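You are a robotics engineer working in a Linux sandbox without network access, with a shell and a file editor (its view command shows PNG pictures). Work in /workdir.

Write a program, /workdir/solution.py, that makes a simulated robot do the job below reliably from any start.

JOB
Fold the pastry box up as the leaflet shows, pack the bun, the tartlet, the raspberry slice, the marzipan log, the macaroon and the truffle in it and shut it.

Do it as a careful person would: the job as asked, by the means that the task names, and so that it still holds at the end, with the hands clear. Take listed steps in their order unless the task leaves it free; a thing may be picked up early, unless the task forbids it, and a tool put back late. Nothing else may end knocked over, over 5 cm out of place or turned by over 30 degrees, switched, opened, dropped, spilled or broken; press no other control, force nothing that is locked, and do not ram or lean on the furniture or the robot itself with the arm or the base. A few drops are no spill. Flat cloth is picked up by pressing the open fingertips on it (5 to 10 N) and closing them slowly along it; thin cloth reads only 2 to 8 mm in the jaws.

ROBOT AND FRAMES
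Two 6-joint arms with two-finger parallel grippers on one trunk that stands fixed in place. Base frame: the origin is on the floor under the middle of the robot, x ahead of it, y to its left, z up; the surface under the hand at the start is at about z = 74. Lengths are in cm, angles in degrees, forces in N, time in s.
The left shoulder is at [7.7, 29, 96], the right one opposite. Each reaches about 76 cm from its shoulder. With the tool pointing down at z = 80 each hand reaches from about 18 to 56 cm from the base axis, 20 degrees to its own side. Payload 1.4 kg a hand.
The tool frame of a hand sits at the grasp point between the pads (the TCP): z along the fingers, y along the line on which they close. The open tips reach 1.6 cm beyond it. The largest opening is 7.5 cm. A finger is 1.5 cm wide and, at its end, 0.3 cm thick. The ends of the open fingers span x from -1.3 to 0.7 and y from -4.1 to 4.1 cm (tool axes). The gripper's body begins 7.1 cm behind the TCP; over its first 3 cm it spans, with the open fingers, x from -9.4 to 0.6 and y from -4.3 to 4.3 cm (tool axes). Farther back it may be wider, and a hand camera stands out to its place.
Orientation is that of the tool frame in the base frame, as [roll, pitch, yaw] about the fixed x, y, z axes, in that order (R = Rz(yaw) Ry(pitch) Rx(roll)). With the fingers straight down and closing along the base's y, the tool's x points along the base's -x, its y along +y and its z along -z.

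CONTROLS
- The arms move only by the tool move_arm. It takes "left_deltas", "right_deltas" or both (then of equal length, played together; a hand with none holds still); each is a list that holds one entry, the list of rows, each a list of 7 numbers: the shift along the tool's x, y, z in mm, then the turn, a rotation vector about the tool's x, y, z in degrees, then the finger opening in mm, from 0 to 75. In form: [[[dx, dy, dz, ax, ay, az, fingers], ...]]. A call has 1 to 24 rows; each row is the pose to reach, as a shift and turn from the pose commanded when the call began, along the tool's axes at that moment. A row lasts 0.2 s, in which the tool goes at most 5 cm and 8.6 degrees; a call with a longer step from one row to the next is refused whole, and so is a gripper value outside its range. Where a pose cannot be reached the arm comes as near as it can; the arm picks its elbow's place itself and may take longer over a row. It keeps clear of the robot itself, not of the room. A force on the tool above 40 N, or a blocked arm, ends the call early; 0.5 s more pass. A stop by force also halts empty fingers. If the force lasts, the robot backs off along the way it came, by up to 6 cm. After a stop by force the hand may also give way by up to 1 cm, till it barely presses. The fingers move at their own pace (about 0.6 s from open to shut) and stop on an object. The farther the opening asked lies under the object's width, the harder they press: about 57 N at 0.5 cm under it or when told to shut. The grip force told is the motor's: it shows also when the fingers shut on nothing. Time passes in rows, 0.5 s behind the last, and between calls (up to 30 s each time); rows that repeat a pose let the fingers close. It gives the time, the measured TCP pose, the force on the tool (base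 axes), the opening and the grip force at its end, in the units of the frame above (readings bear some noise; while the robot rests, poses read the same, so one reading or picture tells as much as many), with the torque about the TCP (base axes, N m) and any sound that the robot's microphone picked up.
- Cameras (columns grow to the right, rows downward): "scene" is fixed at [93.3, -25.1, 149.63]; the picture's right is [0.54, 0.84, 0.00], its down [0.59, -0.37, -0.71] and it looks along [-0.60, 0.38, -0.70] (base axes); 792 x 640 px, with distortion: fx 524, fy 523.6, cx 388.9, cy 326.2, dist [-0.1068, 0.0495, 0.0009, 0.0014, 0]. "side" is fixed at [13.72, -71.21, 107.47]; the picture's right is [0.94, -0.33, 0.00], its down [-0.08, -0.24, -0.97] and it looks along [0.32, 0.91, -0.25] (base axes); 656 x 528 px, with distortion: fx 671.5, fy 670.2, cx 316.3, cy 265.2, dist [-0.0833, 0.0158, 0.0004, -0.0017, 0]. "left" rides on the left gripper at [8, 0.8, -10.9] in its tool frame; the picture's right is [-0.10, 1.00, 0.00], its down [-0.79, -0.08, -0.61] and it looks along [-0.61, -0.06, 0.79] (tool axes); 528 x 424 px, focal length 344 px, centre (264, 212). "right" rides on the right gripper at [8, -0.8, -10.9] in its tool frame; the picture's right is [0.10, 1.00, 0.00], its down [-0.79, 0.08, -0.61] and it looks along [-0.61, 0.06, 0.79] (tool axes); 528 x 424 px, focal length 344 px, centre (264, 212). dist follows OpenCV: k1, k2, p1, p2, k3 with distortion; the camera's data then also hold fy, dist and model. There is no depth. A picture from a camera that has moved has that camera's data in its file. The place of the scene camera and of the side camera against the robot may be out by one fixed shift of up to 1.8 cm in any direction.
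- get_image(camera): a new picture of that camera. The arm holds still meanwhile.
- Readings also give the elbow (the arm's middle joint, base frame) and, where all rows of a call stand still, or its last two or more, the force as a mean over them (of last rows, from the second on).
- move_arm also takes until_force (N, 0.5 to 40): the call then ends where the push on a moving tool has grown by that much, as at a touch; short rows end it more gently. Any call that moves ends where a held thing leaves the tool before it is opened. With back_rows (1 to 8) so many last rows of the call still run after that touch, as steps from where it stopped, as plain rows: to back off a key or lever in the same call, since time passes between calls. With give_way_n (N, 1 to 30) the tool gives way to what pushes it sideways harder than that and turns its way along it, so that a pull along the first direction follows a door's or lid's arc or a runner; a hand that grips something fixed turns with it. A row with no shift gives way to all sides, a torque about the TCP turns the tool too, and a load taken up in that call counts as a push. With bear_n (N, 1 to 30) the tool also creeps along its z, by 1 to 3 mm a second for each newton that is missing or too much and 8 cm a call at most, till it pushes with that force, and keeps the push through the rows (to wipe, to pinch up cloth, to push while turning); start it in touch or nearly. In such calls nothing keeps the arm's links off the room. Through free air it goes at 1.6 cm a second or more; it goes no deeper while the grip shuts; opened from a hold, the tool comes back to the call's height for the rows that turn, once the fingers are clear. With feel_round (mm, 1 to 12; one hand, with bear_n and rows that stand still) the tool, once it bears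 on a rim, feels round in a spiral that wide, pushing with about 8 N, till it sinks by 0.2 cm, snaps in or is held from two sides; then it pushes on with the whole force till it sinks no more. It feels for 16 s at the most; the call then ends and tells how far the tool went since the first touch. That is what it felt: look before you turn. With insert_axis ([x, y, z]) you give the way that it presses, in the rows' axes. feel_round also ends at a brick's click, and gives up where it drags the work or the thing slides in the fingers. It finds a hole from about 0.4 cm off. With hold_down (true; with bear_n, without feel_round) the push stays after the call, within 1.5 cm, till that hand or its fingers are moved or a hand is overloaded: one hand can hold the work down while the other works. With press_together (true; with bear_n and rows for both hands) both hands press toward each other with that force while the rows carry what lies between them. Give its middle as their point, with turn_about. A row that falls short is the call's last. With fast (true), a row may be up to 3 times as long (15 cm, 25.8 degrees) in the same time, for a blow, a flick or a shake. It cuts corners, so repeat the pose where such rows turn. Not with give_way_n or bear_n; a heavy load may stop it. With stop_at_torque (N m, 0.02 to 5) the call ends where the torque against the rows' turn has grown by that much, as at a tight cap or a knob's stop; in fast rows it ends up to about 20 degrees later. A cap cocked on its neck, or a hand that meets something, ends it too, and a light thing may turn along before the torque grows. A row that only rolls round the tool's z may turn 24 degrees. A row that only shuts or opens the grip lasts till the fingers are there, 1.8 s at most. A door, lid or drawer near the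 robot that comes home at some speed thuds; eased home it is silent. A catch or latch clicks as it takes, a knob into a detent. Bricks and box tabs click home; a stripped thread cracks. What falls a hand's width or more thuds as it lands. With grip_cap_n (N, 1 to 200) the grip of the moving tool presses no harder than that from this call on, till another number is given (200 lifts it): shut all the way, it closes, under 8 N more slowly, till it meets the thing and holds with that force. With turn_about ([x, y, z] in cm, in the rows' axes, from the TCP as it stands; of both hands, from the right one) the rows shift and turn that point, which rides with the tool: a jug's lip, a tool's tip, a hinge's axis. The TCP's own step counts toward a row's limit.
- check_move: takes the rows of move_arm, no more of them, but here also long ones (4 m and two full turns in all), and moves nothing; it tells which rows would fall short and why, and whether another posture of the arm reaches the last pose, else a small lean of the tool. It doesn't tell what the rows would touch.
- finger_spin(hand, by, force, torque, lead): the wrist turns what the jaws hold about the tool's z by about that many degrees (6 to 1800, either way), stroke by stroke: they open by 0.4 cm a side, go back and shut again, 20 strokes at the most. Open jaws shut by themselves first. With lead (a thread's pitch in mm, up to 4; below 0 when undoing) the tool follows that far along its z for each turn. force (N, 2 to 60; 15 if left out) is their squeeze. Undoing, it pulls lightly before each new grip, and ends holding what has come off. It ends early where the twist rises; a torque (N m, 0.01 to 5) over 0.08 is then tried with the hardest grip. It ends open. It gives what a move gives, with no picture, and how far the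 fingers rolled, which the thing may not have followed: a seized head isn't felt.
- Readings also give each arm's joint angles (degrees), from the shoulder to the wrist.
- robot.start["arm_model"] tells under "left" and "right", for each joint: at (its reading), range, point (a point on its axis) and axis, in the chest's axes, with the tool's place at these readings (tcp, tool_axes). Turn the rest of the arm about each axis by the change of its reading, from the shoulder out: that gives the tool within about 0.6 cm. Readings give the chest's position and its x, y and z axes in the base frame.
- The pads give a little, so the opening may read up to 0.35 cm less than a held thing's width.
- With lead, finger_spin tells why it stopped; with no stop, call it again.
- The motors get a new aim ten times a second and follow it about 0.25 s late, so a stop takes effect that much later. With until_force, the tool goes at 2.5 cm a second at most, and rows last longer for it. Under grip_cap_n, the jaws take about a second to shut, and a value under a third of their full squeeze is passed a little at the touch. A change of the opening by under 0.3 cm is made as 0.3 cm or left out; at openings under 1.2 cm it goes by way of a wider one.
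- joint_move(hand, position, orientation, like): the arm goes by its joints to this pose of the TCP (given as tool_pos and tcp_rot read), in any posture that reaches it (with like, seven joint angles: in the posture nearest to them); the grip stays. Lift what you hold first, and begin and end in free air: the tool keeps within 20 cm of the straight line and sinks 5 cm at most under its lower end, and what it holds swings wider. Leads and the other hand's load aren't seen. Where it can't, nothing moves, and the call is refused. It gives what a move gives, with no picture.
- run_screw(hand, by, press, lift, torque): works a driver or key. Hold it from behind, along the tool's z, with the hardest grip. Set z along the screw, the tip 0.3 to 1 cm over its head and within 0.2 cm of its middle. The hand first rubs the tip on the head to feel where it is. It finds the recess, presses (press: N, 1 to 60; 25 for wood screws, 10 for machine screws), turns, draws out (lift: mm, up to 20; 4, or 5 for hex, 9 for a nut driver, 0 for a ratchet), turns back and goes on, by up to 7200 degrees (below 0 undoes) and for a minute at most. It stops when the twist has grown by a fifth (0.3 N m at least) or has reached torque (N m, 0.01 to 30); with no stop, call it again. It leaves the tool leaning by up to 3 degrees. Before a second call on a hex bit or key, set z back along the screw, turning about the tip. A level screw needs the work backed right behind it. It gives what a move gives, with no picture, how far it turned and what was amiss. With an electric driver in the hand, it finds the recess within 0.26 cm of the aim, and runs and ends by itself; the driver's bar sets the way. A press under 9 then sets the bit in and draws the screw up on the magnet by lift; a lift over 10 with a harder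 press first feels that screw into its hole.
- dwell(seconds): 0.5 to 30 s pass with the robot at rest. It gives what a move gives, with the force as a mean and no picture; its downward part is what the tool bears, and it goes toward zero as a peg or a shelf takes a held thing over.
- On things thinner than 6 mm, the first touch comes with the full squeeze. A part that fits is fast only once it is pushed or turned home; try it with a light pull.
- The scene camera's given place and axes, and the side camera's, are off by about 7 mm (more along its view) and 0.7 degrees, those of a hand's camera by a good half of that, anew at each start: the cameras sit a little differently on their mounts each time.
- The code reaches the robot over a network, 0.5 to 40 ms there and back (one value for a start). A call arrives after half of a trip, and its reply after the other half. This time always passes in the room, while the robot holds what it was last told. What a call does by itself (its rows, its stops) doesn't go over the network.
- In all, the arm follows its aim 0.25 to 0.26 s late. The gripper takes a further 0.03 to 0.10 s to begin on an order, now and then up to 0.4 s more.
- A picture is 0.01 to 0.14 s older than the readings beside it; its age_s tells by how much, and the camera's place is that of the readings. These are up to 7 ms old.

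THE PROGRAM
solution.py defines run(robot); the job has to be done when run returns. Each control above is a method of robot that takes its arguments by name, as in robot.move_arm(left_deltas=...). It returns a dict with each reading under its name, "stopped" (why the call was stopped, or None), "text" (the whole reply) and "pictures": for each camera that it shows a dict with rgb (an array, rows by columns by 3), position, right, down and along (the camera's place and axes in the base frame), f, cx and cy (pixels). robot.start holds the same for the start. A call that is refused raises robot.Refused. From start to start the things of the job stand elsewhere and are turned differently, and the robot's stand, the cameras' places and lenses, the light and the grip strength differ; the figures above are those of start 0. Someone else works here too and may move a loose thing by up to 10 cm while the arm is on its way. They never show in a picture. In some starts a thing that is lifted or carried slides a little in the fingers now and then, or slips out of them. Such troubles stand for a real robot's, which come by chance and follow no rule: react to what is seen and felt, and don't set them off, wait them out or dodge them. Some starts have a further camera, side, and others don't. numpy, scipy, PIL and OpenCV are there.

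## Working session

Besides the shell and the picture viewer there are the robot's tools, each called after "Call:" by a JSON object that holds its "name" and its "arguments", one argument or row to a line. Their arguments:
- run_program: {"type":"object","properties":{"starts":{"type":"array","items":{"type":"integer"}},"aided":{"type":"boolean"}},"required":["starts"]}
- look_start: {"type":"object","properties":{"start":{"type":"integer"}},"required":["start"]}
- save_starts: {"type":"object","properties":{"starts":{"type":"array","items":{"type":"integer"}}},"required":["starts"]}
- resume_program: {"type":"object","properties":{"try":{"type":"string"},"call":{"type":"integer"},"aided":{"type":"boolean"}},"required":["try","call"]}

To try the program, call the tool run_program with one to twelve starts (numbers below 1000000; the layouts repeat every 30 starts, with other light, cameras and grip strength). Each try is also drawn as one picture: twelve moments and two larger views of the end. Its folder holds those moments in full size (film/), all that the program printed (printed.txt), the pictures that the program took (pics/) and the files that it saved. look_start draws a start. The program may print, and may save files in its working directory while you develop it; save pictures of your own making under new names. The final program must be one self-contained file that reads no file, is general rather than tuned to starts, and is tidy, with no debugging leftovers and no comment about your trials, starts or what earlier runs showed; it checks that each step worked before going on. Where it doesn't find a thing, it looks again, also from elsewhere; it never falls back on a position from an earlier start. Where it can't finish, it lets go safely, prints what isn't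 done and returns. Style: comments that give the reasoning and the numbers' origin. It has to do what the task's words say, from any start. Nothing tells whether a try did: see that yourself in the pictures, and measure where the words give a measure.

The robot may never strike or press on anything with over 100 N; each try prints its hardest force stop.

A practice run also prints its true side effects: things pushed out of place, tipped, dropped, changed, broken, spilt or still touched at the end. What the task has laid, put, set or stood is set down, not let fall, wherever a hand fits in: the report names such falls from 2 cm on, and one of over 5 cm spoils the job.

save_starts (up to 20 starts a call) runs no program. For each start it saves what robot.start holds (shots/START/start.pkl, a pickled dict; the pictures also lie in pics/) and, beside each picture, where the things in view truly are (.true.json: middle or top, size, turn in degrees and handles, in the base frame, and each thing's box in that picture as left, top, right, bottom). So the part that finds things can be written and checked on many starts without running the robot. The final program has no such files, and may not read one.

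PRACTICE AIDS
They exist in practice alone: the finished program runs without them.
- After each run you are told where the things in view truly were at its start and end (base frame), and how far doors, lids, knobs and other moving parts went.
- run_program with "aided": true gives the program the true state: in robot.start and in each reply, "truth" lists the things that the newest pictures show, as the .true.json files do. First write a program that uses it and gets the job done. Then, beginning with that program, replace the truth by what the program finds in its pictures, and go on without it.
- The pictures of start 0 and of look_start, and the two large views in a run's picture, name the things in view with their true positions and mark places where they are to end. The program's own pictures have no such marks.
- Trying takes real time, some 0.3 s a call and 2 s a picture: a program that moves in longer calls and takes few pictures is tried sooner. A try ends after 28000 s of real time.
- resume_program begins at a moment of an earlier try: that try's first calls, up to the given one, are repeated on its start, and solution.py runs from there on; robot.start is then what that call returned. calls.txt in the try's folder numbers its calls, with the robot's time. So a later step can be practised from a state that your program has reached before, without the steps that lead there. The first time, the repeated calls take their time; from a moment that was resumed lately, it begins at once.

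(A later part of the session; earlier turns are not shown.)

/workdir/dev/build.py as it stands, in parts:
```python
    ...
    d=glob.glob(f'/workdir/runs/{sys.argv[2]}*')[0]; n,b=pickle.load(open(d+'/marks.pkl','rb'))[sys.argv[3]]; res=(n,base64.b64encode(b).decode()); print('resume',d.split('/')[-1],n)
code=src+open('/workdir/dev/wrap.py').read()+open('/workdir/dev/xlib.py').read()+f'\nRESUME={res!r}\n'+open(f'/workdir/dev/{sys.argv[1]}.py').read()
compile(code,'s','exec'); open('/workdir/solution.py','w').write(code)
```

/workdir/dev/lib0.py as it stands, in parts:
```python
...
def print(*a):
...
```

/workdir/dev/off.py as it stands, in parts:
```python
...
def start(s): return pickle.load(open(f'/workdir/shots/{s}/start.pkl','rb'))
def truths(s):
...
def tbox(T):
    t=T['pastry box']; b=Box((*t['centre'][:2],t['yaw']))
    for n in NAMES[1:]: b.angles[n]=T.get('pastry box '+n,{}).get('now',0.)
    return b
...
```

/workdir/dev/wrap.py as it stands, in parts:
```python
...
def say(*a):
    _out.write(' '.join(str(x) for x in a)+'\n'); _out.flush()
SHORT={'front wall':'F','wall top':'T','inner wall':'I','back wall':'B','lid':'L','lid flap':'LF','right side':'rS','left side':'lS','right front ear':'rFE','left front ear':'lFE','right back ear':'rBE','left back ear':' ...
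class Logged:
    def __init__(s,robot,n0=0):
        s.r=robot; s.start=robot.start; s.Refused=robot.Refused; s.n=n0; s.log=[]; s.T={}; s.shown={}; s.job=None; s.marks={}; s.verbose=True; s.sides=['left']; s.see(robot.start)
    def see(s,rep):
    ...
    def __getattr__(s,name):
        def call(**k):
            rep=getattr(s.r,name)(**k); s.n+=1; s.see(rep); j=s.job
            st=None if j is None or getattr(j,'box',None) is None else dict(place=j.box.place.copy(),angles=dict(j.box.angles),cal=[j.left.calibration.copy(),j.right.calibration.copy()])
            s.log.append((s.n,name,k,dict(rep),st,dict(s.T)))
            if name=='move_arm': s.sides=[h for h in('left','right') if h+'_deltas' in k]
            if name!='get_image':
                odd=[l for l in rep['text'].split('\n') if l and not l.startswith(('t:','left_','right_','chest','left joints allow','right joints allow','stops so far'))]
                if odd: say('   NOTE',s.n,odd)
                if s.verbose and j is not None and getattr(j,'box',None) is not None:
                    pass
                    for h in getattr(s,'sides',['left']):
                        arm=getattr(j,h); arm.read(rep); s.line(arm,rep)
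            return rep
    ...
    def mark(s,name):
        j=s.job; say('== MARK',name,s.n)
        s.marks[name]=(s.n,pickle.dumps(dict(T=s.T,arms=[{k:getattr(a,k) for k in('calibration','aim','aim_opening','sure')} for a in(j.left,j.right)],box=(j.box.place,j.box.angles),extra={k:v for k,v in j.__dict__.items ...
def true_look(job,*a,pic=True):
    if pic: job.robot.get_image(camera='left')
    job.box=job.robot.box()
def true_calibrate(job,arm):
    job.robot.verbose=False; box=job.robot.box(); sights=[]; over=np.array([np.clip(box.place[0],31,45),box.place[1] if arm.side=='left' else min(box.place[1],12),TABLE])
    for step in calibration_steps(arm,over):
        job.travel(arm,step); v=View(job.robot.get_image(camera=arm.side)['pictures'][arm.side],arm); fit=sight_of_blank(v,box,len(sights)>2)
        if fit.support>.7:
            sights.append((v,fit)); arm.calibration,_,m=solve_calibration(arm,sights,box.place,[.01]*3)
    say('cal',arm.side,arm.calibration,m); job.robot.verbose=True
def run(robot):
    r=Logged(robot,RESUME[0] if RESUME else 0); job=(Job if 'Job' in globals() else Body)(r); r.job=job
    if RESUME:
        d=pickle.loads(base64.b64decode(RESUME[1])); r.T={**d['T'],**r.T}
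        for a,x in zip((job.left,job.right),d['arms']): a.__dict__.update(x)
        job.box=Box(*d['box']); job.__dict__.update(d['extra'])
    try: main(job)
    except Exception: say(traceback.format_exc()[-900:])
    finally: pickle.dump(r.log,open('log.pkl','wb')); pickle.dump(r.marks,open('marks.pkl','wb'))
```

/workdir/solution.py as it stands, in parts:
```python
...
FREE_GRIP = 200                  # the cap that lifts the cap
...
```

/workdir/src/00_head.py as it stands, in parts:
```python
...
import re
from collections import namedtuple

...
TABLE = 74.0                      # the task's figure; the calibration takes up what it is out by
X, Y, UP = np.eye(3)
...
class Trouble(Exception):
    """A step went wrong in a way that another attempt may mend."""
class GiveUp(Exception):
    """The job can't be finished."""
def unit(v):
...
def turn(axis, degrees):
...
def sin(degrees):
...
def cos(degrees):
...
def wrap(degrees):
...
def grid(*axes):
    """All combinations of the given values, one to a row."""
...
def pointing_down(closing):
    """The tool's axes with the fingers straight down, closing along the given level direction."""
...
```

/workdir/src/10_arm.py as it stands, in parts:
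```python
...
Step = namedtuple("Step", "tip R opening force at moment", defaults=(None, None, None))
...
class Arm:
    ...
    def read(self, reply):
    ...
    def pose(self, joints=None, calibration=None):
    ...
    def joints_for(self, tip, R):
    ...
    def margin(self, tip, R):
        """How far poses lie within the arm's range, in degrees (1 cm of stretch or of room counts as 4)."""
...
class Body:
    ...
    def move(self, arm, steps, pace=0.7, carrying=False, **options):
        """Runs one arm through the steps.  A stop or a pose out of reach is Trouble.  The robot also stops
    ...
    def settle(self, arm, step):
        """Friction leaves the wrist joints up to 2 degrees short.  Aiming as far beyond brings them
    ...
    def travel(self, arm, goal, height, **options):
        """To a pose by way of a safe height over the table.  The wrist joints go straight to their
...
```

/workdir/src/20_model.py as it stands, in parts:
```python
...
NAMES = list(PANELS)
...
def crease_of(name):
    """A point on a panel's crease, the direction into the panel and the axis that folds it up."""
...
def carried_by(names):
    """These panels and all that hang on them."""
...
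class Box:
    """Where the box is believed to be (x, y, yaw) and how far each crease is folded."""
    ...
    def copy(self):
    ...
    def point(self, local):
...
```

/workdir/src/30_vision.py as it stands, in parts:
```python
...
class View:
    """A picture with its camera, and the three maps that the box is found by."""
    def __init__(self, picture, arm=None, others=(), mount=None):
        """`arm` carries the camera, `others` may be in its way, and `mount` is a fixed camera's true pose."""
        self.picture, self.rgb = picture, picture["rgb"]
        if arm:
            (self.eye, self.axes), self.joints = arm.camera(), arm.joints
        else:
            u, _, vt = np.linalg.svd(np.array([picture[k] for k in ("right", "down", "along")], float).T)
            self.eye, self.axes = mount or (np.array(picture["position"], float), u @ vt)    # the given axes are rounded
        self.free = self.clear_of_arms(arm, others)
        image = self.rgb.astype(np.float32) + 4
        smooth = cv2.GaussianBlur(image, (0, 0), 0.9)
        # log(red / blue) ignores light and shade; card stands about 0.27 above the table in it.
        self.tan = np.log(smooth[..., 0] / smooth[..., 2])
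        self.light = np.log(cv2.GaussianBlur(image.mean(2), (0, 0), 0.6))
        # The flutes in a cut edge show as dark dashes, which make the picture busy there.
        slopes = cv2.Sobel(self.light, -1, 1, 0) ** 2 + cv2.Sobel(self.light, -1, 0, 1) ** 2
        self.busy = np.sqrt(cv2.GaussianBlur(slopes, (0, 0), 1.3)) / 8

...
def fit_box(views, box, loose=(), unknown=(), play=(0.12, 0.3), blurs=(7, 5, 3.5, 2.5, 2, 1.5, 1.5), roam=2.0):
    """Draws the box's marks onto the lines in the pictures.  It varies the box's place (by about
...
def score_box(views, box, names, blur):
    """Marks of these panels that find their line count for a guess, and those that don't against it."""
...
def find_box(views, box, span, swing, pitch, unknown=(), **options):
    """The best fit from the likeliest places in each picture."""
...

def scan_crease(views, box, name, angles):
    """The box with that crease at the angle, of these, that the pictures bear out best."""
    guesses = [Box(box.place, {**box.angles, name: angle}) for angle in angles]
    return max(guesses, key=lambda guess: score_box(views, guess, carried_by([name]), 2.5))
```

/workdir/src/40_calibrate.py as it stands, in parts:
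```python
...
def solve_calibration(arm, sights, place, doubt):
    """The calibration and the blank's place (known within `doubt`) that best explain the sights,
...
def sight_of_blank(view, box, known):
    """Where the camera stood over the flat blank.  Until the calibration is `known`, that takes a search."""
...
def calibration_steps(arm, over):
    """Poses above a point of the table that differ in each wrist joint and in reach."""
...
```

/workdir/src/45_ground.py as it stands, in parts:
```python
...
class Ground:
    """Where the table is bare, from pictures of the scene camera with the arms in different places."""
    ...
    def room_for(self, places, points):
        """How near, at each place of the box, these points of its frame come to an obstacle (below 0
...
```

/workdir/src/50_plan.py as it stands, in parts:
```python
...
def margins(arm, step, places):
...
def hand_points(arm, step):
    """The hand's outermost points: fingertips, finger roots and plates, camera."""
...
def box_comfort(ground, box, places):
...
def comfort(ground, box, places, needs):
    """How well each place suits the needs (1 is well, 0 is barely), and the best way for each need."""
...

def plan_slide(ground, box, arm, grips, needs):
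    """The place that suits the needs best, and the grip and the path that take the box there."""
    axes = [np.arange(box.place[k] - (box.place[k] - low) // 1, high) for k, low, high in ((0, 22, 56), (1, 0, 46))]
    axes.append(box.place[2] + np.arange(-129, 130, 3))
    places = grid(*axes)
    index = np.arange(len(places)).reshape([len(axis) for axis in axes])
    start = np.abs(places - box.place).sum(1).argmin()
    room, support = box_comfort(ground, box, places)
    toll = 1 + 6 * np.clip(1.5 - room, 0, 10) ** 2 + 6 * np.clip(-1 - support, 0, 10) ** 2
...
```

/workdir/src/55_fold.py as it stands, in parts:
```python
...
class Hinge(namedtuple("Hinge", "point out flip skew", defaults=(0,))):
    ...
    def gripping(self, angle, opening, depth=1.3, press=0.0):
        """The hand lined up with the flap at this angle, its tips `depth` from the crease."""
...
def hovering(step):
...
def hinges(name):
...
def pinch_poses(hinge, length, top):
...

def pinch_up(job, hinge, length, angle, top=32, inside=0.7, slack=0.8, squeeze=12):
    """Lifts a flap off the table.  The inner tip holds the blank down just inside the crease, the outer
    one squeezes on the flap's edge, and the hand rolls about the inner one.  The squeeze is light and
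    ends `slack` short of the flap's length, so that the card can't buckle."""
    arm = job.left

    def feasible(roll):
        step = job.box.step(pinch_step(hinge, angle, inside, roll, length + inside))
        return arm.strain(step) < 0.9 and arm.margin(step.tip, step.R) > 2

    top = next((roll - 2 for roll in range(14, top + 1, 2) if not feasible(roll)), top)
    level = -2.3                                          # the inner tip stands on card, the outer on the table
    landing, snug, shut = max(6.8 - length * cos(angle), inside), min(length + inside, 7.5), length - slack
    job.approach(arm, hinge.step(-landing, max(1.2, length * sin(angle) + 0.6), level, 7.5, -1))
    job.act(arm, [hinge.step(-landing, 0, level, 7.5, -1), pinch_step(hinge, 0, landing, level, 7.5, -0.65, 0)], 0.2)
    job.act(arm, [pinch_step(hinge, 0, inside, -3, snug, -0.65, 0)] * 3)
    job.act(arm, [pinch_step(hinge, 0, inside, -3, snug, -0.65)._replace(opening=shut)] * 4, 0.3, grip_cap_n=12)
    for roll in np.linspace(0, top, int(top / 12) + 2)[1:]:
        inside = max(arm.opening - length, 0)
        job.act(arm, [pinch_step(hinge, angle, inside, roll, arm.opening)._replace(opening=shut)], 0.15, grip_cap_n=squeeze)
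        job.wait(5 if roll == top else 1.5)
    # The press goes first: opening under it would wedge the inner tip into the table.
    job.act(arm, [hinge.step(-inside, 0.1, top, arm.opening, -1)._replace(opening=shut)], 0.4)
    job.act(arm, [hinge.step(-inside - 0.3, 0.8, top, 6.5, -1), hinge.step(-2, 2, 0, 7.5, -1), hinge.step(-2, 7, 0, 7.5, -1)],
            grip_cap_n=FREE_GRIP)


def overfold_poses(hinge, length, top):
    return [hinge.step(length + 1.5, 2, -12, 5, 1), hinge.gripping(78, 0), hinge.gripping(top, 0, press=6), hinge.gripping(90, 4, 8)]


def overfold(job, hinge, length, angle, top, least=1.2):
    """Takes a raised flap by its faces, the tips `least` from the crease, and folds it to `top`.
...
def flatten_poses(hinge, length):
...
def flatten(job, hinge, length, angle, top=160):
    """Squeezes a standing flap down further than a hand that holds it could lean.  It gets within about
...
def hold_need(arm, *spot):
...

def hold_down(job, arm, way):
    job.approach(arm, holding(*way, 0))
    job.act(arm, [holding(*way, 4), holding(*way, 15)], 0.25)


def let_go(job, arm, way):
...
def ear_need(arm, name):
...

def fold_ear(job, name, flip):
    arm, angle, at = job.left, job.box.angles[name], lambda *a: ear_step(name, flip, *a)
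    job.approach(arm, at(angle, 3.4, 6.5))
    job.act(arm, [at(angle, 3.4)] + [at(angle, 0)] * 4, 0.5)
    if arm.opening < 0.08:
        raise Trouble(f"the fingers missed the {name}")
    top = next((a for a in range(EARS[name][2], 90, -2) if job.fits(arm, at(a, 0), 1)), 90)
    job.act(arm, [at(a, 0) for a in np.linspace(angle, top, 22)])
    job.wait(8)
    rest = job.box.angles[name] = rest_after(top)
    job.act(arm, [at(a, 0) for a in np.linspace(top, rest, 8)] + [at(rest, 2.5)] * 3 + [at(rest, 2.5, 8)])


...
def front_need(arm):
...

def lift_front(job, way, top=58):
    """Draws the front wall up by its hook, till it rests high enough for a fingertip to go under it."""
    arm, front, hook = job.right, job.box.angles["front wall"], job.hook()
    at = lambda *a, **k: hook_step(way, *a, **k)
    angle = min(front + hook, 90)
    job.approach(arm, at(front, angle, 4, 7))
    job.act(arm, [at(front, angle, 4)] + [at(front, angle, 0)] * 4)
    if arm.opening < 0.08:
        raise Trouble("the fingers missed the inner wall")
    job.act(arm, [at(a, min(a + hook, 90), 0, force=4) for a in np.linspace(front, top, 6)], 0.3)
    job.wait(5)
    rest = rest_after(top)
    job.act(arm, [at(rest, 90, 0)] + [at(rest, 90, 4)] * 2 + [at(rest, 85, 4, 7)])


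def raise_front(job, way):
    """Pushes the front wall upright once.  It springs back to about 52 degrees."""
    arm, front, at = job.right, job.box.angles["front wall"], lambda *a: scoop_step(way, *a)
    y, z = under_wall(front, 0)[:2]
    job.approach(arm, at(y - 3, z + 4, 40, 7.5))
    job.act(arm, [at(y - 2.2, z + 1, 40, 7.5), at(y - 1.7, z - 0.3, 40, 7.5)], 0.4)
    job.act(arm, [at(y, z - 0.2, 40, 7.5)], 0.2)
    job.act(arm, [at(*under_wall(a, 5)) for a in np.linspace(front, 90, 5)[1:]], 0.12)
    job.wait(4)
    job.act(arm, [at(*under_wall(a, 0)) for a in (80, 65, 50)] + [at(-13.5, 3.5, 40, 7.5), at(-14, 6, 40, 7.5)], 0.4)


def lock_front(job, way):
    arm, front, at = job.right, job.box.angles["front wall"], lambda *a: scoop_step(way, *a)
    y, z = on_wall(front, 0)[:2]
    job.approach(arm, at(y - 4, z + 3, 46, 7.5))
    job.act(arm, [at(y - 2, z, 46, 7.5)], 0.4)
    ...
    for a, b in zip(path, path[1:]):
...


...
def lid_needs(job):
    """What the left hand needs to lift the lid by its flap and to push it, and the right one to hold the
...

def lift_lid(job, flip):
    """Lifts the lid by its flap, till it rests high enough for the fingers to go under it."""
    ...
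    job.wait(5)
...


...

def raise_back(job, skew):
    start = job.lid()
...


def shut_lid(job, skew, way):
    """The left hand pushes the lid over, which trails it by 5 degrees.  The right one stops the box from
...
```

```bash
cd /workdir; python - <<'E'
s=open('/workdir/src/30_vision.py').read()
old=s[s.index("def scan_crease("):]
new='''def best_guess(views, box, guesses):
    """The box with those of the guessed crease angles that the pictures bear out best."""
    boxes = [Box(box.place, {**box.angles, **guess}) for guess in guesses]
    return max(boxes, key=lambda guess: score_box(views, guess, carried_by(guesses[0]), 2.5))


'''
s=s.replace(old,new); open('/workdir/src/30_vision.py','w').write(s)
E
cat > src/70_job.py <<'E'
# ----------------------------------------------------------------------------------------- the job

def sighting(arm, target, azimuth, lean, distance):
    """The pose whose camera looks that way at the target, and has it in the clear upper part of its
    picture (26 degrees off the fingers)."""
    side = turn(UP, azimuth) @ Y
    R = turn(side, -lean) @ pointing_down(side)
    return Step(target - R @ (distance * np.array([-sin(26), 0, cos(26)]) + arm.camera_place), R, 0)


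def sweep(name, top=102):
    return [{name: angle} for angle in range(0, top, 3)]


HOOKS = [{"wall top": angle, "inner wall": 0} for angle in range(0, 100, 3)]
LOCKED = {"front wall": 90, "wall top": 90, "inner wall": 90}
FRONTS = [LOCKED] + [{"front wall": front, "wall top": top, "inner wall": inner} for front in range(0, 90, 5)
                     for top, inner in ((45, 0), (53, 0), (61, 0), (68, 2), (68, 10), (68, 20), (68, 30), (68, 40), (68, 50))]
SHUT = {"back wall": 88, "lid": 91}
LIDS = [SHUT] + [{"back wall": back, "lid": lid} for back in range(0, 80, 4) for lid in range(0, min(back + 9, 66), 4)]


class Job(Body):
    KEEP = ("mount", "ground", "checked")

    def __init__(self, robot):
        super().__init__(robot)
        self.box = self.mount = self.ground = None
        self.checked = False         # whether a look has just overruled a doubtful picture

    # ------------------------------------------------------------------------------------ moving

    def hook(self):
        return self.box.angles["wall top"] + self.box.angles["inner wall"]

    def lid(self):
        return self.box.angles["back wall"] + self.box.angles["lid"]

    def height(self):
        """How high the hands travel."""
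        return max(11, self.box.marks()[:, 2].max() + 5) if self.box else 11

    def fits(self, arm, step, spare=3):
        return arm.margin(*self.box.step(step)[:2]) > spare

    def act(self, arm, steps, pace=0.7, **options):
        self.move(arm, [self.box.step(step) for step in steps], pace, **options)

    def park(self, arm, aside=40):
        """Up and off to the arm's own side, out of the other's way."""
        out = turn(UP, aside if arm is self.left else -aside) @ X
        goal = Step(arm.foot + 24 * out, pointing_down(np.cross(UP, out)), 0)
        if np.linalg.norm(arm.pose()[0] - goal.tip) > 3:
            self.travel(arm, goal, self.height(), grip_cap_n=FREE_GRIP)

    def approach(self, arm, step):
        """To a pose near the box, with a last picture on the way: it tells whether the box is still
        there, and takes out what the calibration leaves in this posture."""
        self.travel(arm, self.box.step(hovering(step)), self.height(), grip_cap_n=FREE_GRIP)
        fit = fit_box([self.view(arm)], self.box, blurs=(5, 3.5, 2.5, 2, 1.5), roam=0.25)
        if fit.support > 0.55 and np.linalg.norm((fit.box.place - self.box.place)[:2]) < 0.8:
            self.box = fit.box
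        elif fit.count > 50 and not self.checked:
            before = self.box.place
            self.look()
            self.checked = np.linalg.norm((self.box.place - before)[:2]) < 1
            if not self.checked:
                raise Trouble("the box has been moved")
            return self.approach(arm, step)
        self.checked = False
        self.act(arm, [step], 0.6)
        self.settle(arm, self.box.step(step))

    def retreat(self):
        """Lets go of whatever the hands hold, and draws them back the way they point."""
        for arm in (self.right, self.left):
            for _ in range(3):
                tip, R = arm.pose()
                if tip[2] > TABLE + self.height() - 2:
                    break
                opening = min(arm.opening + 2, 7.5) if arm.opening > 0.08 else 0
                back = tip - 5 * R[:, 2]
                with suppress(Trouble):
                    self.move(arm, [Step(tip + 0.3 * UP, R, opening)] * 4 + [Step(back, R, opening), Step(back + 3 * UP, R, opening)],
                              0.4, grip_cap_n=FREE_GRIP)
                    break

    def until(self, done, attempt, guesses, what, tries=6):
        """Makes attempts, with a look after each, until the pictures show that it is done."""
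        for _ in range(tries):
            if done():
                return
            try:
                attempt()
            except Trouble:
                self.retreat()
            self.look(*guesses)
        if not done():
            raise GiveUp(what)

    # ----------------------------------------------------------------------------------- looking

    def view(self, arm=None):
        """A new picture from that hand's camera, or else from the scene camera."""
        camera = arm.side if arm else "scene"
        picture = self.robot.get_image(camera=camera)["pictures"][camera]
        return View(picture, arm, [a for a in (self.left, self.right) if a is not arm], self.mount)

    def survey(self, target, shunned=()):
        """Two pictures of the target from the left hand, as far apart as may be along both axes of the
        box, so that no edge moves along both lines of sight."""
        arm, marks, poses = self.left, self.box.point(self.box.marks()[::4]), []
        for azimuth, lean, distance in grid(np.arange(0, 360, 15), (-10, 0, 14), (33, 40)):
            step = sighting(arm, target, azimuth, lean, distance)
            hand = hand_points(arm, step)
            if (arm.margin(step.tip, step.R) > 4 and np.linalg.norm(hand[:, None] - marks, axis=2).min() > 5
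                    and self.ground.room_for(np.zeros((1, 3)), hand - TABLE * UP)[0] > 4
                    and all(np.linalg.norm(step.tip - view.tip) > 6 for view in shunned)):
                poses.append((step, unit(target - step.tip - step.R @ arm.camera_place) @ self.box.R * (33 / distance) ** 0.5))
        if not poses:
            return []
        ways = np.array([way for _, way in poses])
        apart = np.prod(abs(ways[:, None] - ways)[..., :2], -1)
        pair = [poses[k][0] for k in np.unravel_index(apart.argmax(), apart.shape)]
        views = []
        for step in sorted(pair, key=lambda step: abs(arm.joints_for(step.tip, step.R)[0] - arm.joints).max()):
            with suppress(Trouble):
                self.travel(arm, step, self.height(), grip_cap_n=FREE_GRIP)
            views.append(self.view(arm))
        return views

    def look(self, *guesses):
        """Finds the box's place, and for each list of guesses the angles of the creases that it names."""
        creases = [name for group in guesses for name in group[0]]
        spot = np.mean([crease_of(name)[0] for name in creases or ["base"]], 0) * 0.6 + 2 * UP
        with suppress(Trouble):
            self.park(self.right)
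        views, box = [], self.box
        for attempt in range(4):
            views = views[-2:] + self.survey(box.point(spot), views)
            fit = fit_box(views, box, unknown=creases)
            if fit.support < 0.65:
                fit = max(fit, find_box(views, box, 6, 18, 0.7, creases), key=merit)
            if fit.support > 0.5:
                box = fit.box
                for group in guesses:
                    box = best_guess(views, box, group)
                fit = fit_box(views, box, creases, blurs=(4, 3, 2, 1.5, 1.5), roam=0.5)
                self.last = fit
                if fit.support > 0.55 and fit.doubt[:2].max() < 0.3:
                    self.box = fit.box
                    return
            if attempt % 2 == 0 and fit.support <= 0.5:   # it may have been moved far: ask the scene camera
                with suppress(Trouble):
                    self.park(self.left)
                box = self.box = find_box([self.view()], box, 15, 60, 1.2, creases, play=(0.01, 0.01)).box
                views = []
        raise GiveUp("the box can't be made out")

    def calibrate(self, arm, doubt):
        """Tells whether the pictures agree."""
        x, y = self.box.place[:2]
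        over, sights = np.array([np.clip(x, 31, 45), y if arm is self.left else min(y - 8, 12), TABLE]), []
        for step in list(calibration_steps(arm, over)):
            with suppress(Trouble):
                self.travel(arm, step, self.height())
            view = self.view(arm)
            fit = sight_of_blank(view, self.box, len(sights) > 2)
            if fit.support > 0.65:
                sights.append((view, fit))
                arm.calibration, place, misfits = solve_calibration(arm, sights, self.box.place, doubt)
        if len(sights) < 5 or (misfits < 2.5).sum() < max(5, len(sights) - 1):
            arm.calibration = np.zeros(15)
            return False
        self.box.place = place
        return True

    def get_bearings(self):
        """Finds the blank, calibrates the left arm and the scene camera on it, and maps the table."""
        views = [View(self.robot.start["pictures"]["scene"], None, (self.left, self.right))]
        for aside in (40, 15, 30, 0):
            self.park(self.right, aside)
            views.append(self.view())
            first = find_box(views[-1:], Box((40, 17, 0)), 30, 180, 1.5, play=(0.01, 0.01))
            self.box = first.box.copy()
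            calibrated = first.support > 0.45 and self.calibrate(self.left, [1.5] * 3)
            self.park(self.left)
            self.park(self.right, -15)
            views.append(self.view())
            again = fit_box(views[-1:], first.box, play=(0.01, 0.01))
            if calibrated and again.support > 0.45 and np.linalg.norm((again.box.place - first.box.place)[:2]) < 1:
                break
        else:
            raise GiveUp("the blank can't be made out")
        fit = sight_of_blank(views[-1], self.box, False)
        self.mount = fit.eye, fit.axes
        for view in views:
            view.eye, view.axes = self.mount
        self.ground = Ground(views, self.box)
        self.park(self.right)

    # ----------------------------------------------------------------------------------- sliding

    def make_room(self, *needs):
        """Slides the box to where it suits the needs, unless it does already.  Gives the way for each."""
        for moves_left in range(3, -1, -1):
            worth, ways = comfort(self.ground, self.box, self.box.place[None], needs)
            walls = {(hinge, min(self.box.angles[name], 90)): None for name in ("left side", "right side")
                     for hinge in hinges(name) if self.box.angles[name] > 60}
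            if worth[0] > 0.55 or not walls or not moves_left:
                break
            grips = {(hinge, angle): hinge.gripping(angle, 0, 2.5) for hinge, angle in walls}
            best, grip, path = plan_slide(self.ground, self.box, self.left, grips, needs)
            if best < worth[0] + 0.25:
                break
            self.slide(*grip, path)
        if worth[0] < -1.2:
            raise GiveUp("there is no room to work on the box")
        return [way[0] for way in ways]

    def slide(self, hinge, angle, path):
        """Takes the box by a side wall and slides it along the path."""
        arm, at = self.left, lambda opening, depth=2.5: hinge.gripping(angle, opening, depth)
        self.park(self.right)
        self.approach(arm, at(3, 6.5))
        self.act(arm, [at(3)] + [at(0)] * 4, 0.5)
        if arm.opening < 0.08:
            raise Trouble("the fingers missed the side wall")
        self.move(arm, [Box(place).step(at(0)) for place in path])
        self.box.place = path[-1]
        self.settle(arm, self.box.step(at(0)))
        self.act(arm, [at(3)] * 3 + [at(3, 8)])
        self.look()

    # ------------------------------------------------------------------------------- the folds

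    def flap_need(self, name, stage):
        """The poses for a flap that is still flat (stage 0), raised a little (1) or standing (2)."""
        length, roll, top = FLAPS[name][2], 40 if name == "wall top" else 26, 118 if "wing" in name or name == "wall top" else 134
        poses = [lambda h: pinch_poses(h, length, roll), lambda h: overfold_poses(h, length, top), lambda h: flatten_poses(h, length)]
        return Need(self.left, {hinge: sum((p(hinge) for p in poses[stage:3 if "wing" in name else 2]), []) for hinge in hinges(name)})

    def fold_flap(self, name, least, enough=None):
        """Folds a flap till it rests at `least` or more."""
        length, angle = FLAPS[name][2], lambda: self.box.angles[name]

        def attempt():
            stage = 0 if angle() < 17 else 2 if angle() > 62 and "wing" in name else 1
            hinge, = self.make_room(self.flap_need(name, stage))
            if stage == 0:
                pinch_up(self, hinge, length, angle())
            elif stage == 1:
                overfold(self, hinge, length, angle(), 141)
            else:
                flatten(self, hinge, length, angle())

        self.until(lambda: angle() >= (enough or least), attempt, [sweep(name)], f"the {name} isn't folded", 9)

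    def fold_sides(self):
        """The side that is easier where the blank lies comes first: it is the handle to slide it by."""
        ease = lambda name: comfort(self.ground, self.box, self.box.place[None], [self.flap_need(name, 0)])[0][0]
        first, second = sorted(("left side", "right side"), key=ease, reverse=True)
        self.fold_flap(first, 62)
        for name in (second, first):
            self.fold_flap(name, 76)

    def calibrate_right(self):
        self.make_room(hold_need(self.right, 0, -16.5, -45), *(ear_need(self.left, name) for name in EARS))
        for _ in range(3):
            self.park(self.left)
            if self.calibrate(self.right, [0.01] * 3):
                return
            self.look()
        raise GiveUp("the right hand can't make out the box")

    def fold_ears(self):
        unfolded = lambda: [name for name in EARS if self.box.angles[name] < (85 if "back" in name else 68)]

        def attempt():
            names = unfolded()
            hold, *flips = self.make_room(hold_need(self.right, 0, -16.5, -45), *(ear_need(self.left, name) for name in names))
            self.park(self.left)
            hold_down(self, self.right, hold)
            for name, flip in zip(names, flips):
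                fold_ear(self, name, flip)
            let_go(self, self.right, hold)

        self.until(lambda: not unfolded(), attempt, [sweep(name, 112) for name in EARS], "the ears aren't folded in", 5)

    def crease_hook(self):
        """The inner tip stays off the wall top, so that the bend goes into the outer of its two creases."""
        def attempt():
            hinge, = self.make_room(self.flap_need("wall top", int(self.hook() > 22)))
            if self.hook() > 22:
                overfold(self, hinge, 5.37, self.hook(), 118, least=2.2)
            else:
                pinch_up(self, hinge, 5.37, self.hook(), top=46, inside=1.3, slack=-0.3 if self.hook() < 10 else 0.4, squeeze=7)

        self.until(lambda: self.hook() > 54, attempt, [HOOKS], "the inner wall isn't creased", 10)

    def fold_front(self):
        angles = lambda: self.box.angles

        def attempt():
            hold, way = self.make_room(hold_need(self.left, -2.5, 2, 28), front_need(self.right))
            self.park(self.right)
            hold_down(self, self.left, hold)
            front = angles()["front wall"]
            (lift_front if front < 17 else raise_front if front < 40 else lock_front)(self, way)
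            self.park(self.right)
            let_go(self, self.left, hold)

        self.until(lambda: angles()["front wall"] > 80 and self.hook() > 165, attempt, [FRONTS], "the front wall isn't locked", 9)
        self.box.angles.update(LOCKED, **dict.fromkeys(("left side", "right side", "left front ear", "right front ear"), 90))

    def fold_back(self):
        def attempt():
            flip, skew, hold, _ = self.make_room(*lid_needs(self))
            self.park(self.left)
            hold_down(self, self.right, hold)
            if self.lid() < 13:
                lift_lid(self, flip)
            else:
                raise_back(self, skew)
            let_go(self, self.right, hold)

        self.until(lambda: self.lid() > 40, attempt, [LIDS], "the back wall isn't folded")

    def shut(self):
        def attempt():
            _, skew, _, way = self.make_room(*lid_needs(self))
            self.park(self.left)
            shut_lid(self, skew, way)

        self.until(lambda: self.lid() > 172, attempt, [LIDS], "the box isn't shut", 5)


E
sed -i 's/^from collections import namedtuple/from collections import namedtuple\nfrom contextlib import suppress/' src/00_head.py
python - <<'E'
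s=open('/workdir/src/30_vision.py').read()
s=s.replace("(self.eye, self.axes), self.joints = arm.camera(), arm.joints","(self.eye, self.axes), self.joints, self.tip = arm.camera(), arm.joints, arm.pose()[0]")
open('/workdir/src/30_vision.py','w').write(s)
s=open('/workdir/dev/wrap.py').read()
s=s.replace("s.marks={}; s.verbose","s.marks={}; s.offset=np.zeros(3); s.verbose")
s=s.replace("b=Box((*t['centre'][:2],t['yaw']))\n","b=Box(np.r_[t['centre'][:2],t['yaw']]+s.offset)\n")
s=s.replace("dict(T=s.T,arms","dict(T=s.T,offset=s.offset,arms").replace("r.T={**d['T'],**r.T}","r.T={**d['T'],**r.T}; r.offset=d.get('offset',np.zeros(3))")
s=s.replace("if name!='get_image':\n","if name not in('get_image','check_move'):\n").replace("if odd: say('   NOTE',s.n,odd)","if odd: say('   NOTE',s.n,' | '.join(odd)[:170])")
s=s.replace("finally: pickle.dump(r.log","finally: say('END',r.n,r.log[-1][3].get('t') if r.log else 0); pickle.dump(r.log")
s=s.replace("say(traceback.format_exc()[-900:])","say('!!'+traceback.format_exc()[-700:])")
a=s.index("def true_look"); b=s.index("def run(robot)")
s=s[:a]+s[b:]
open('/workdir/dev/wrap.py','w').write(s)
E
cp dev/xlib.py dev/old_xlib.py; cat > dev/xlib.py <<'E'
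# tracing of the real program
def _trace(owner,name,after=None,before=None):
    f=owner[name] if isinstance(owner,dict) else getattr(owner,name)
    def g(*a,**k):
        if before: before(*a,**k)
        try: out=f(*a,**k)
        except Trouble as e:
            if before: say('>> Trouble in',name,str(e)[:110])
            raise
        if after: after(out,*a,**k)
        return out
    if isinstance(owner,dict): owner[name]=g
    else: setattr(owner,name,g)
def _short(a): return ' '.join((f'H{x.point[0]:.0f},{x.point[1]:.0f}f{x.flip}' if isinstance(x,Hinge) else f'{x:.0f}' if isinstance(x,float) else x.side if isinstance(x,Arm) else str(x)) for x in a)
for _n in('pinch_up','overfold','flatten','fold_ear','hold_down','lift_front','raise_front','lock_front','lift_lid','raise_back','shut_lid'):
    _trace(globals(),_n,before=lambda job,*a,_n=_n,**k: say('>>',job.robot.n,_n,_short(a)))
def _looked(out,job,*g):
    r=job.robot; names=[n for x in g for n in x[0]]; f=job.last
    if 'pastry box' not in r.T: return say('>>',r.n,'look',job.box.place,*[f'{SHORT[n]}={job.box.angles[n]:.0f}' for n in names],f's{f.support:.2f}')
    b=r.box(); e=job.box.place-b.place; e[2]=wrap(e[2])
    say('>>',r.n,'look @%.1f,%.1f,%.0f err %.1f,%.1f,%.1f'%(*job.box.place,*e),*[f'{SHORT[n]}={job.box.angles[n]:.0f}/{b.angles[n]:.0f}' for n in NAMES[1:] if n in names or abs(job.box.angles[n]-b.angles[n])>6],f's{f.support:.2f}')
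    if TRUE_ANGLES: job.box.angles.update({n:b.angles[n] for n in names})
_trace(Job,'look',after=_looked)
_trace(Job,'slide',before=lambda job,h,a,path: say('>>',job.robot.n,'slide',_short([h]),path[-1].round(0),len(path)))
_trace(globals(),'plan_slide',after=lambda out,*a: say('>> plan %.2f'%out[0]))
_trace(globals(),'comfort',after=lambda out,g,b,p,n: len(p)==1 and out[0][0]<.55 and say('>> comfort %.2f'%out[0][0]))
_trace(Job,'calibrate',after=lambda out,job,arm,d: say('>>',job.robot.n,'cal',arm.side,out,arm.calibration[:9].round(1)))
_trace(Job,'approach',before=lambda *a: None)
def _bear(out,job):
    r=job.robot
    if 'pastry box' in r.T: r.offset=job.box.place-r.box().place; r.offset[2]=wrap(r.offset[2])
    say('>> bearings',job.box.place,r.offset,'edge',job.ground.edge)
_trace(Job,'get_bearings',after=_bear)
TRUE_ANGLES=False
STAGES=dict(bearings=lambda j:j.get_bearings(),sides=lambda j:j.fold_sides(),rcal=lambda j:j.calibrate_right(),ears=lambda j:j.fold_ears(),hook=lambda j:j.crease_hook(),front=lambda j:j.fold_front(),
  wings=lambda j:[j.fold_flap(n,86) for n in('left lid wing','right lid wing')],flap=lambda j:j.fold_flap('lid flap',74),back=lambda j:j.fold_back(),shut=lambda j:j.shut())
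def stages(job,a,b):
    k=list(STAGES)
    for n in k[k.index(a):k.index(b)+1]: STAGES[n](job); job.robot.mark(n)
E
cat > dev/x3.py <<'E'
TRUE_ANGLES=True
def main(job): stages(job,'bearings','shut')
E
cat > dev/t7.py <<'E'
# planner dry run over all layouts
exec(open('/workdir/dev/off.py').read())
class Rb: pass
for s in sys.argv[1:]:
    st=start(int(s)); rb=Rb(); rb.start=st; job=Job(rb); V=[View(st['pictures']['scene'],None,[job.left,job.right])]; T=truths(int(s)); b=Box((*T['pastry box']['centre'][:2],T['pastry box']['yaw']))
    f=sight_of_blank(V[0],b,False); V[0].eye,V[0].axes=f.eye,f.axes; job.box=b; job.ground=Ground(V,b); out=[]; t=time.time()
    def slide(h,a,path):
        room=box_comfort(job.ground,job.box,path)[0].min()*1.5; m=margins(job.left,h.gripping(a,0,2.5),path).min()
        job.box.place=path[-1]; out.append('>%.0f,%.0f,%.0f'%tuple(path[-1])+(f'(room {room:.1f})' if room<.3 else '')+(f'(m {m:.0f})' if m<2 else ''))
    job.slide=slide
    def go(tag,needs,**ang):
        try: job.make_room(*needs)
        except GiveUp: out.append('GIVEUP')
        w=comfort(job.ground,job.box,job.box.place[None],needs)[0][0]; out.append(tag+(f'!{w:.1f}' if w<.5 else '')); job.box.angles.update(ang)
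    ease=lambda name: comfort(job.ground,job.box,job.box.place[None],[job.flap_need(name,0)])[0][0]
    for n in sorted(("left side","right side"),key=ease,reverse=True): go(n[0]+'S',[job.flap_need(n,0)],**{n:81})
    go('ears',[hold_need(job.right,0,-16.5,-45),*(ear_need(job.left,n) for n in EARS)],**dict.fromkeys(EARS,85))
    go('hook',[job.flap_need('wall top',0)],**{'wall top':62})
    go('front',[hold_need(job.left,-2.5,2,28),front_need(job.right)],**LOCKED)
    for n in('left lid wing','right lid wing','lid flap'): go(n[0]+n[-1],[job.flap_need(n,0)],**{n:85})
    go('lid',lid_needs(job))
    print(s,'e%.0f'%job.ground.edge,*out,'%.0fs'%(time.time()-t),flush=True)
E
(python dev/t7.py 0 2 3 5 6 7 8 9 10 11 12 14 15 16 > /tmp/a.txt &  python dev/t7.py 17 18 19 20 21 22 23 24 25 26 27 28 29 > /tmp/b.txt; wait); cat /tmp/a.txt /tmp/b.txt
```

```text
0 e13 rS >40,24,34 lS >39,24,-2 ears hook >39,22,-2 front lg rg lp lid 7s
2 e18 lS >36,13,-87 rS >39,22,-6 ears hook front lg >38,22,0 rg lp lid 6s
3 e23 lS rS >38,31,-2 ears hook >36,24,7 front >36,24,-14 lg >34,23,-5 rg lp >37,23,-5 lid 10s
5 e24 GIVEUP rS!-2.1 GIVEUP lS!-4.8 >41,14,-16 ears hook front lg >35,14,-13 rg lp lid 5s
6 e18 lS rS >40,17,-12 ears hook front lg >36,17,-9 rg lp lid 4s
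7 e14 rS >40,19,30 lS >37,33,0 ears hook >36,23,3 front >34,28,-15 lg >29,28,-15 rg lp >36,22,-3 lid 11s
8 e13 lS rS >38,29,2 ears hook >38,23,8 front >53,14,38 lg >52,14,41 rg lp >39,17,-4 lid 8s
9 e13 lS rS >39,32,8 ears hook >38,23,8 front >40,1,-4 lg >38,2,2 rg lp >38,16,-4 lid 10s
10 e18 lS rS >38,31,-1 ears hook >35,25,11 front >35,25,-16 lg >30,25,-16 rg lp >37,25,-1 lid 8s
11 e13 rS >40,15,30 lS >39,22,-6 ears hook front lg >38,22,0 rg lp lid 6s
12 e18 rS >39,24,-108 lS >38,28,3 ears hook >36,23,3 front >36,14,-12 lg >36,15,-3 rg lp lid 8s
14 e18 lS rS >37,33,1 ears hook >50,12,25 front lg rg lp >42,21,1 lid 6s
15 e24 lS rS >40,23,-12 ears hook >39,20,-9 front lg >37,19,-6 rg lp lid 7s
16 e13 rS >40,23,29 lS >39,25,-1 ears hook >38,22,-1 front >37,31,-10 lg >29,31,-10 rg lp >37,24,-4 lid 9s
17 e18 lS rS >39,29,-6 ears hook >36,24,3 front >36,24,-12 lg >31,24,-12 rg lp >36,20,-12 lid 11s
18 e13 lS!-0.3 >32,8,-95 rS >36,24,4 ears hook front >53,11,91 lg rg >39,11,13 lp >36,17,-2 lid 7s
19 e18 lS >38,20,36 rS >39,21,-6 ears hook front lg >38,21,0 rg lp lid 6s
20 e18 rS >39,14,-95 lS >36,35,1 ears hook >35,24,7 front >32,2,-26 lg >29,2,-26 rg >29,1,-29 lp >34,14,-8 lid 10s
21 e14 rS >40,28,36 lS >40,30,6 ears hook >36,24,6 front >34,26,-15 lg >29,26,-15 rg lp >36,22,-9 lid 9s
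22 e18 lS!-0.2 >36,18,-14 rS >41,18,-14 ears hook front lg >37,18,-8 rg lp lid 6s
23 e18 lS rS >39,25,-6 ears hook >38,21,-6 front lg >37,21,0 rg lp lid 6s
24 e18 rS!0.5 >38,38,50 lS >42,38,20 ears hook >36,24,20 front >46,24,20 lg >44,24,20 rg lp >40,24,8 lid 11s
25 e28 GIVEUP lS!-1.8 >39,22,13 rS >39,22,-5 ears hook front lg rg lp lid 3s
26 e28 lS!-0.9 >40,30,26 rS >40,30,8 ears hook >38,24,17 front >39,24,-7 lg >39,23,5 rg lp lid 9s
27 e24 lS >42,17,-96 rS >40,17,-12 ears hook front lg >36,17,-9 rg lp lid 6s
28 e26 lS!0.2 >39,27,16 rS >39,27,1 ears hook >39,22,1 front >39,22,-5 lg >38,22,1 rg lp lid 8s
29 e18 lS rS >40,26,-12 ears hook >40,20,-6 front lg >38,20,-3 rg lp lid 7s
```

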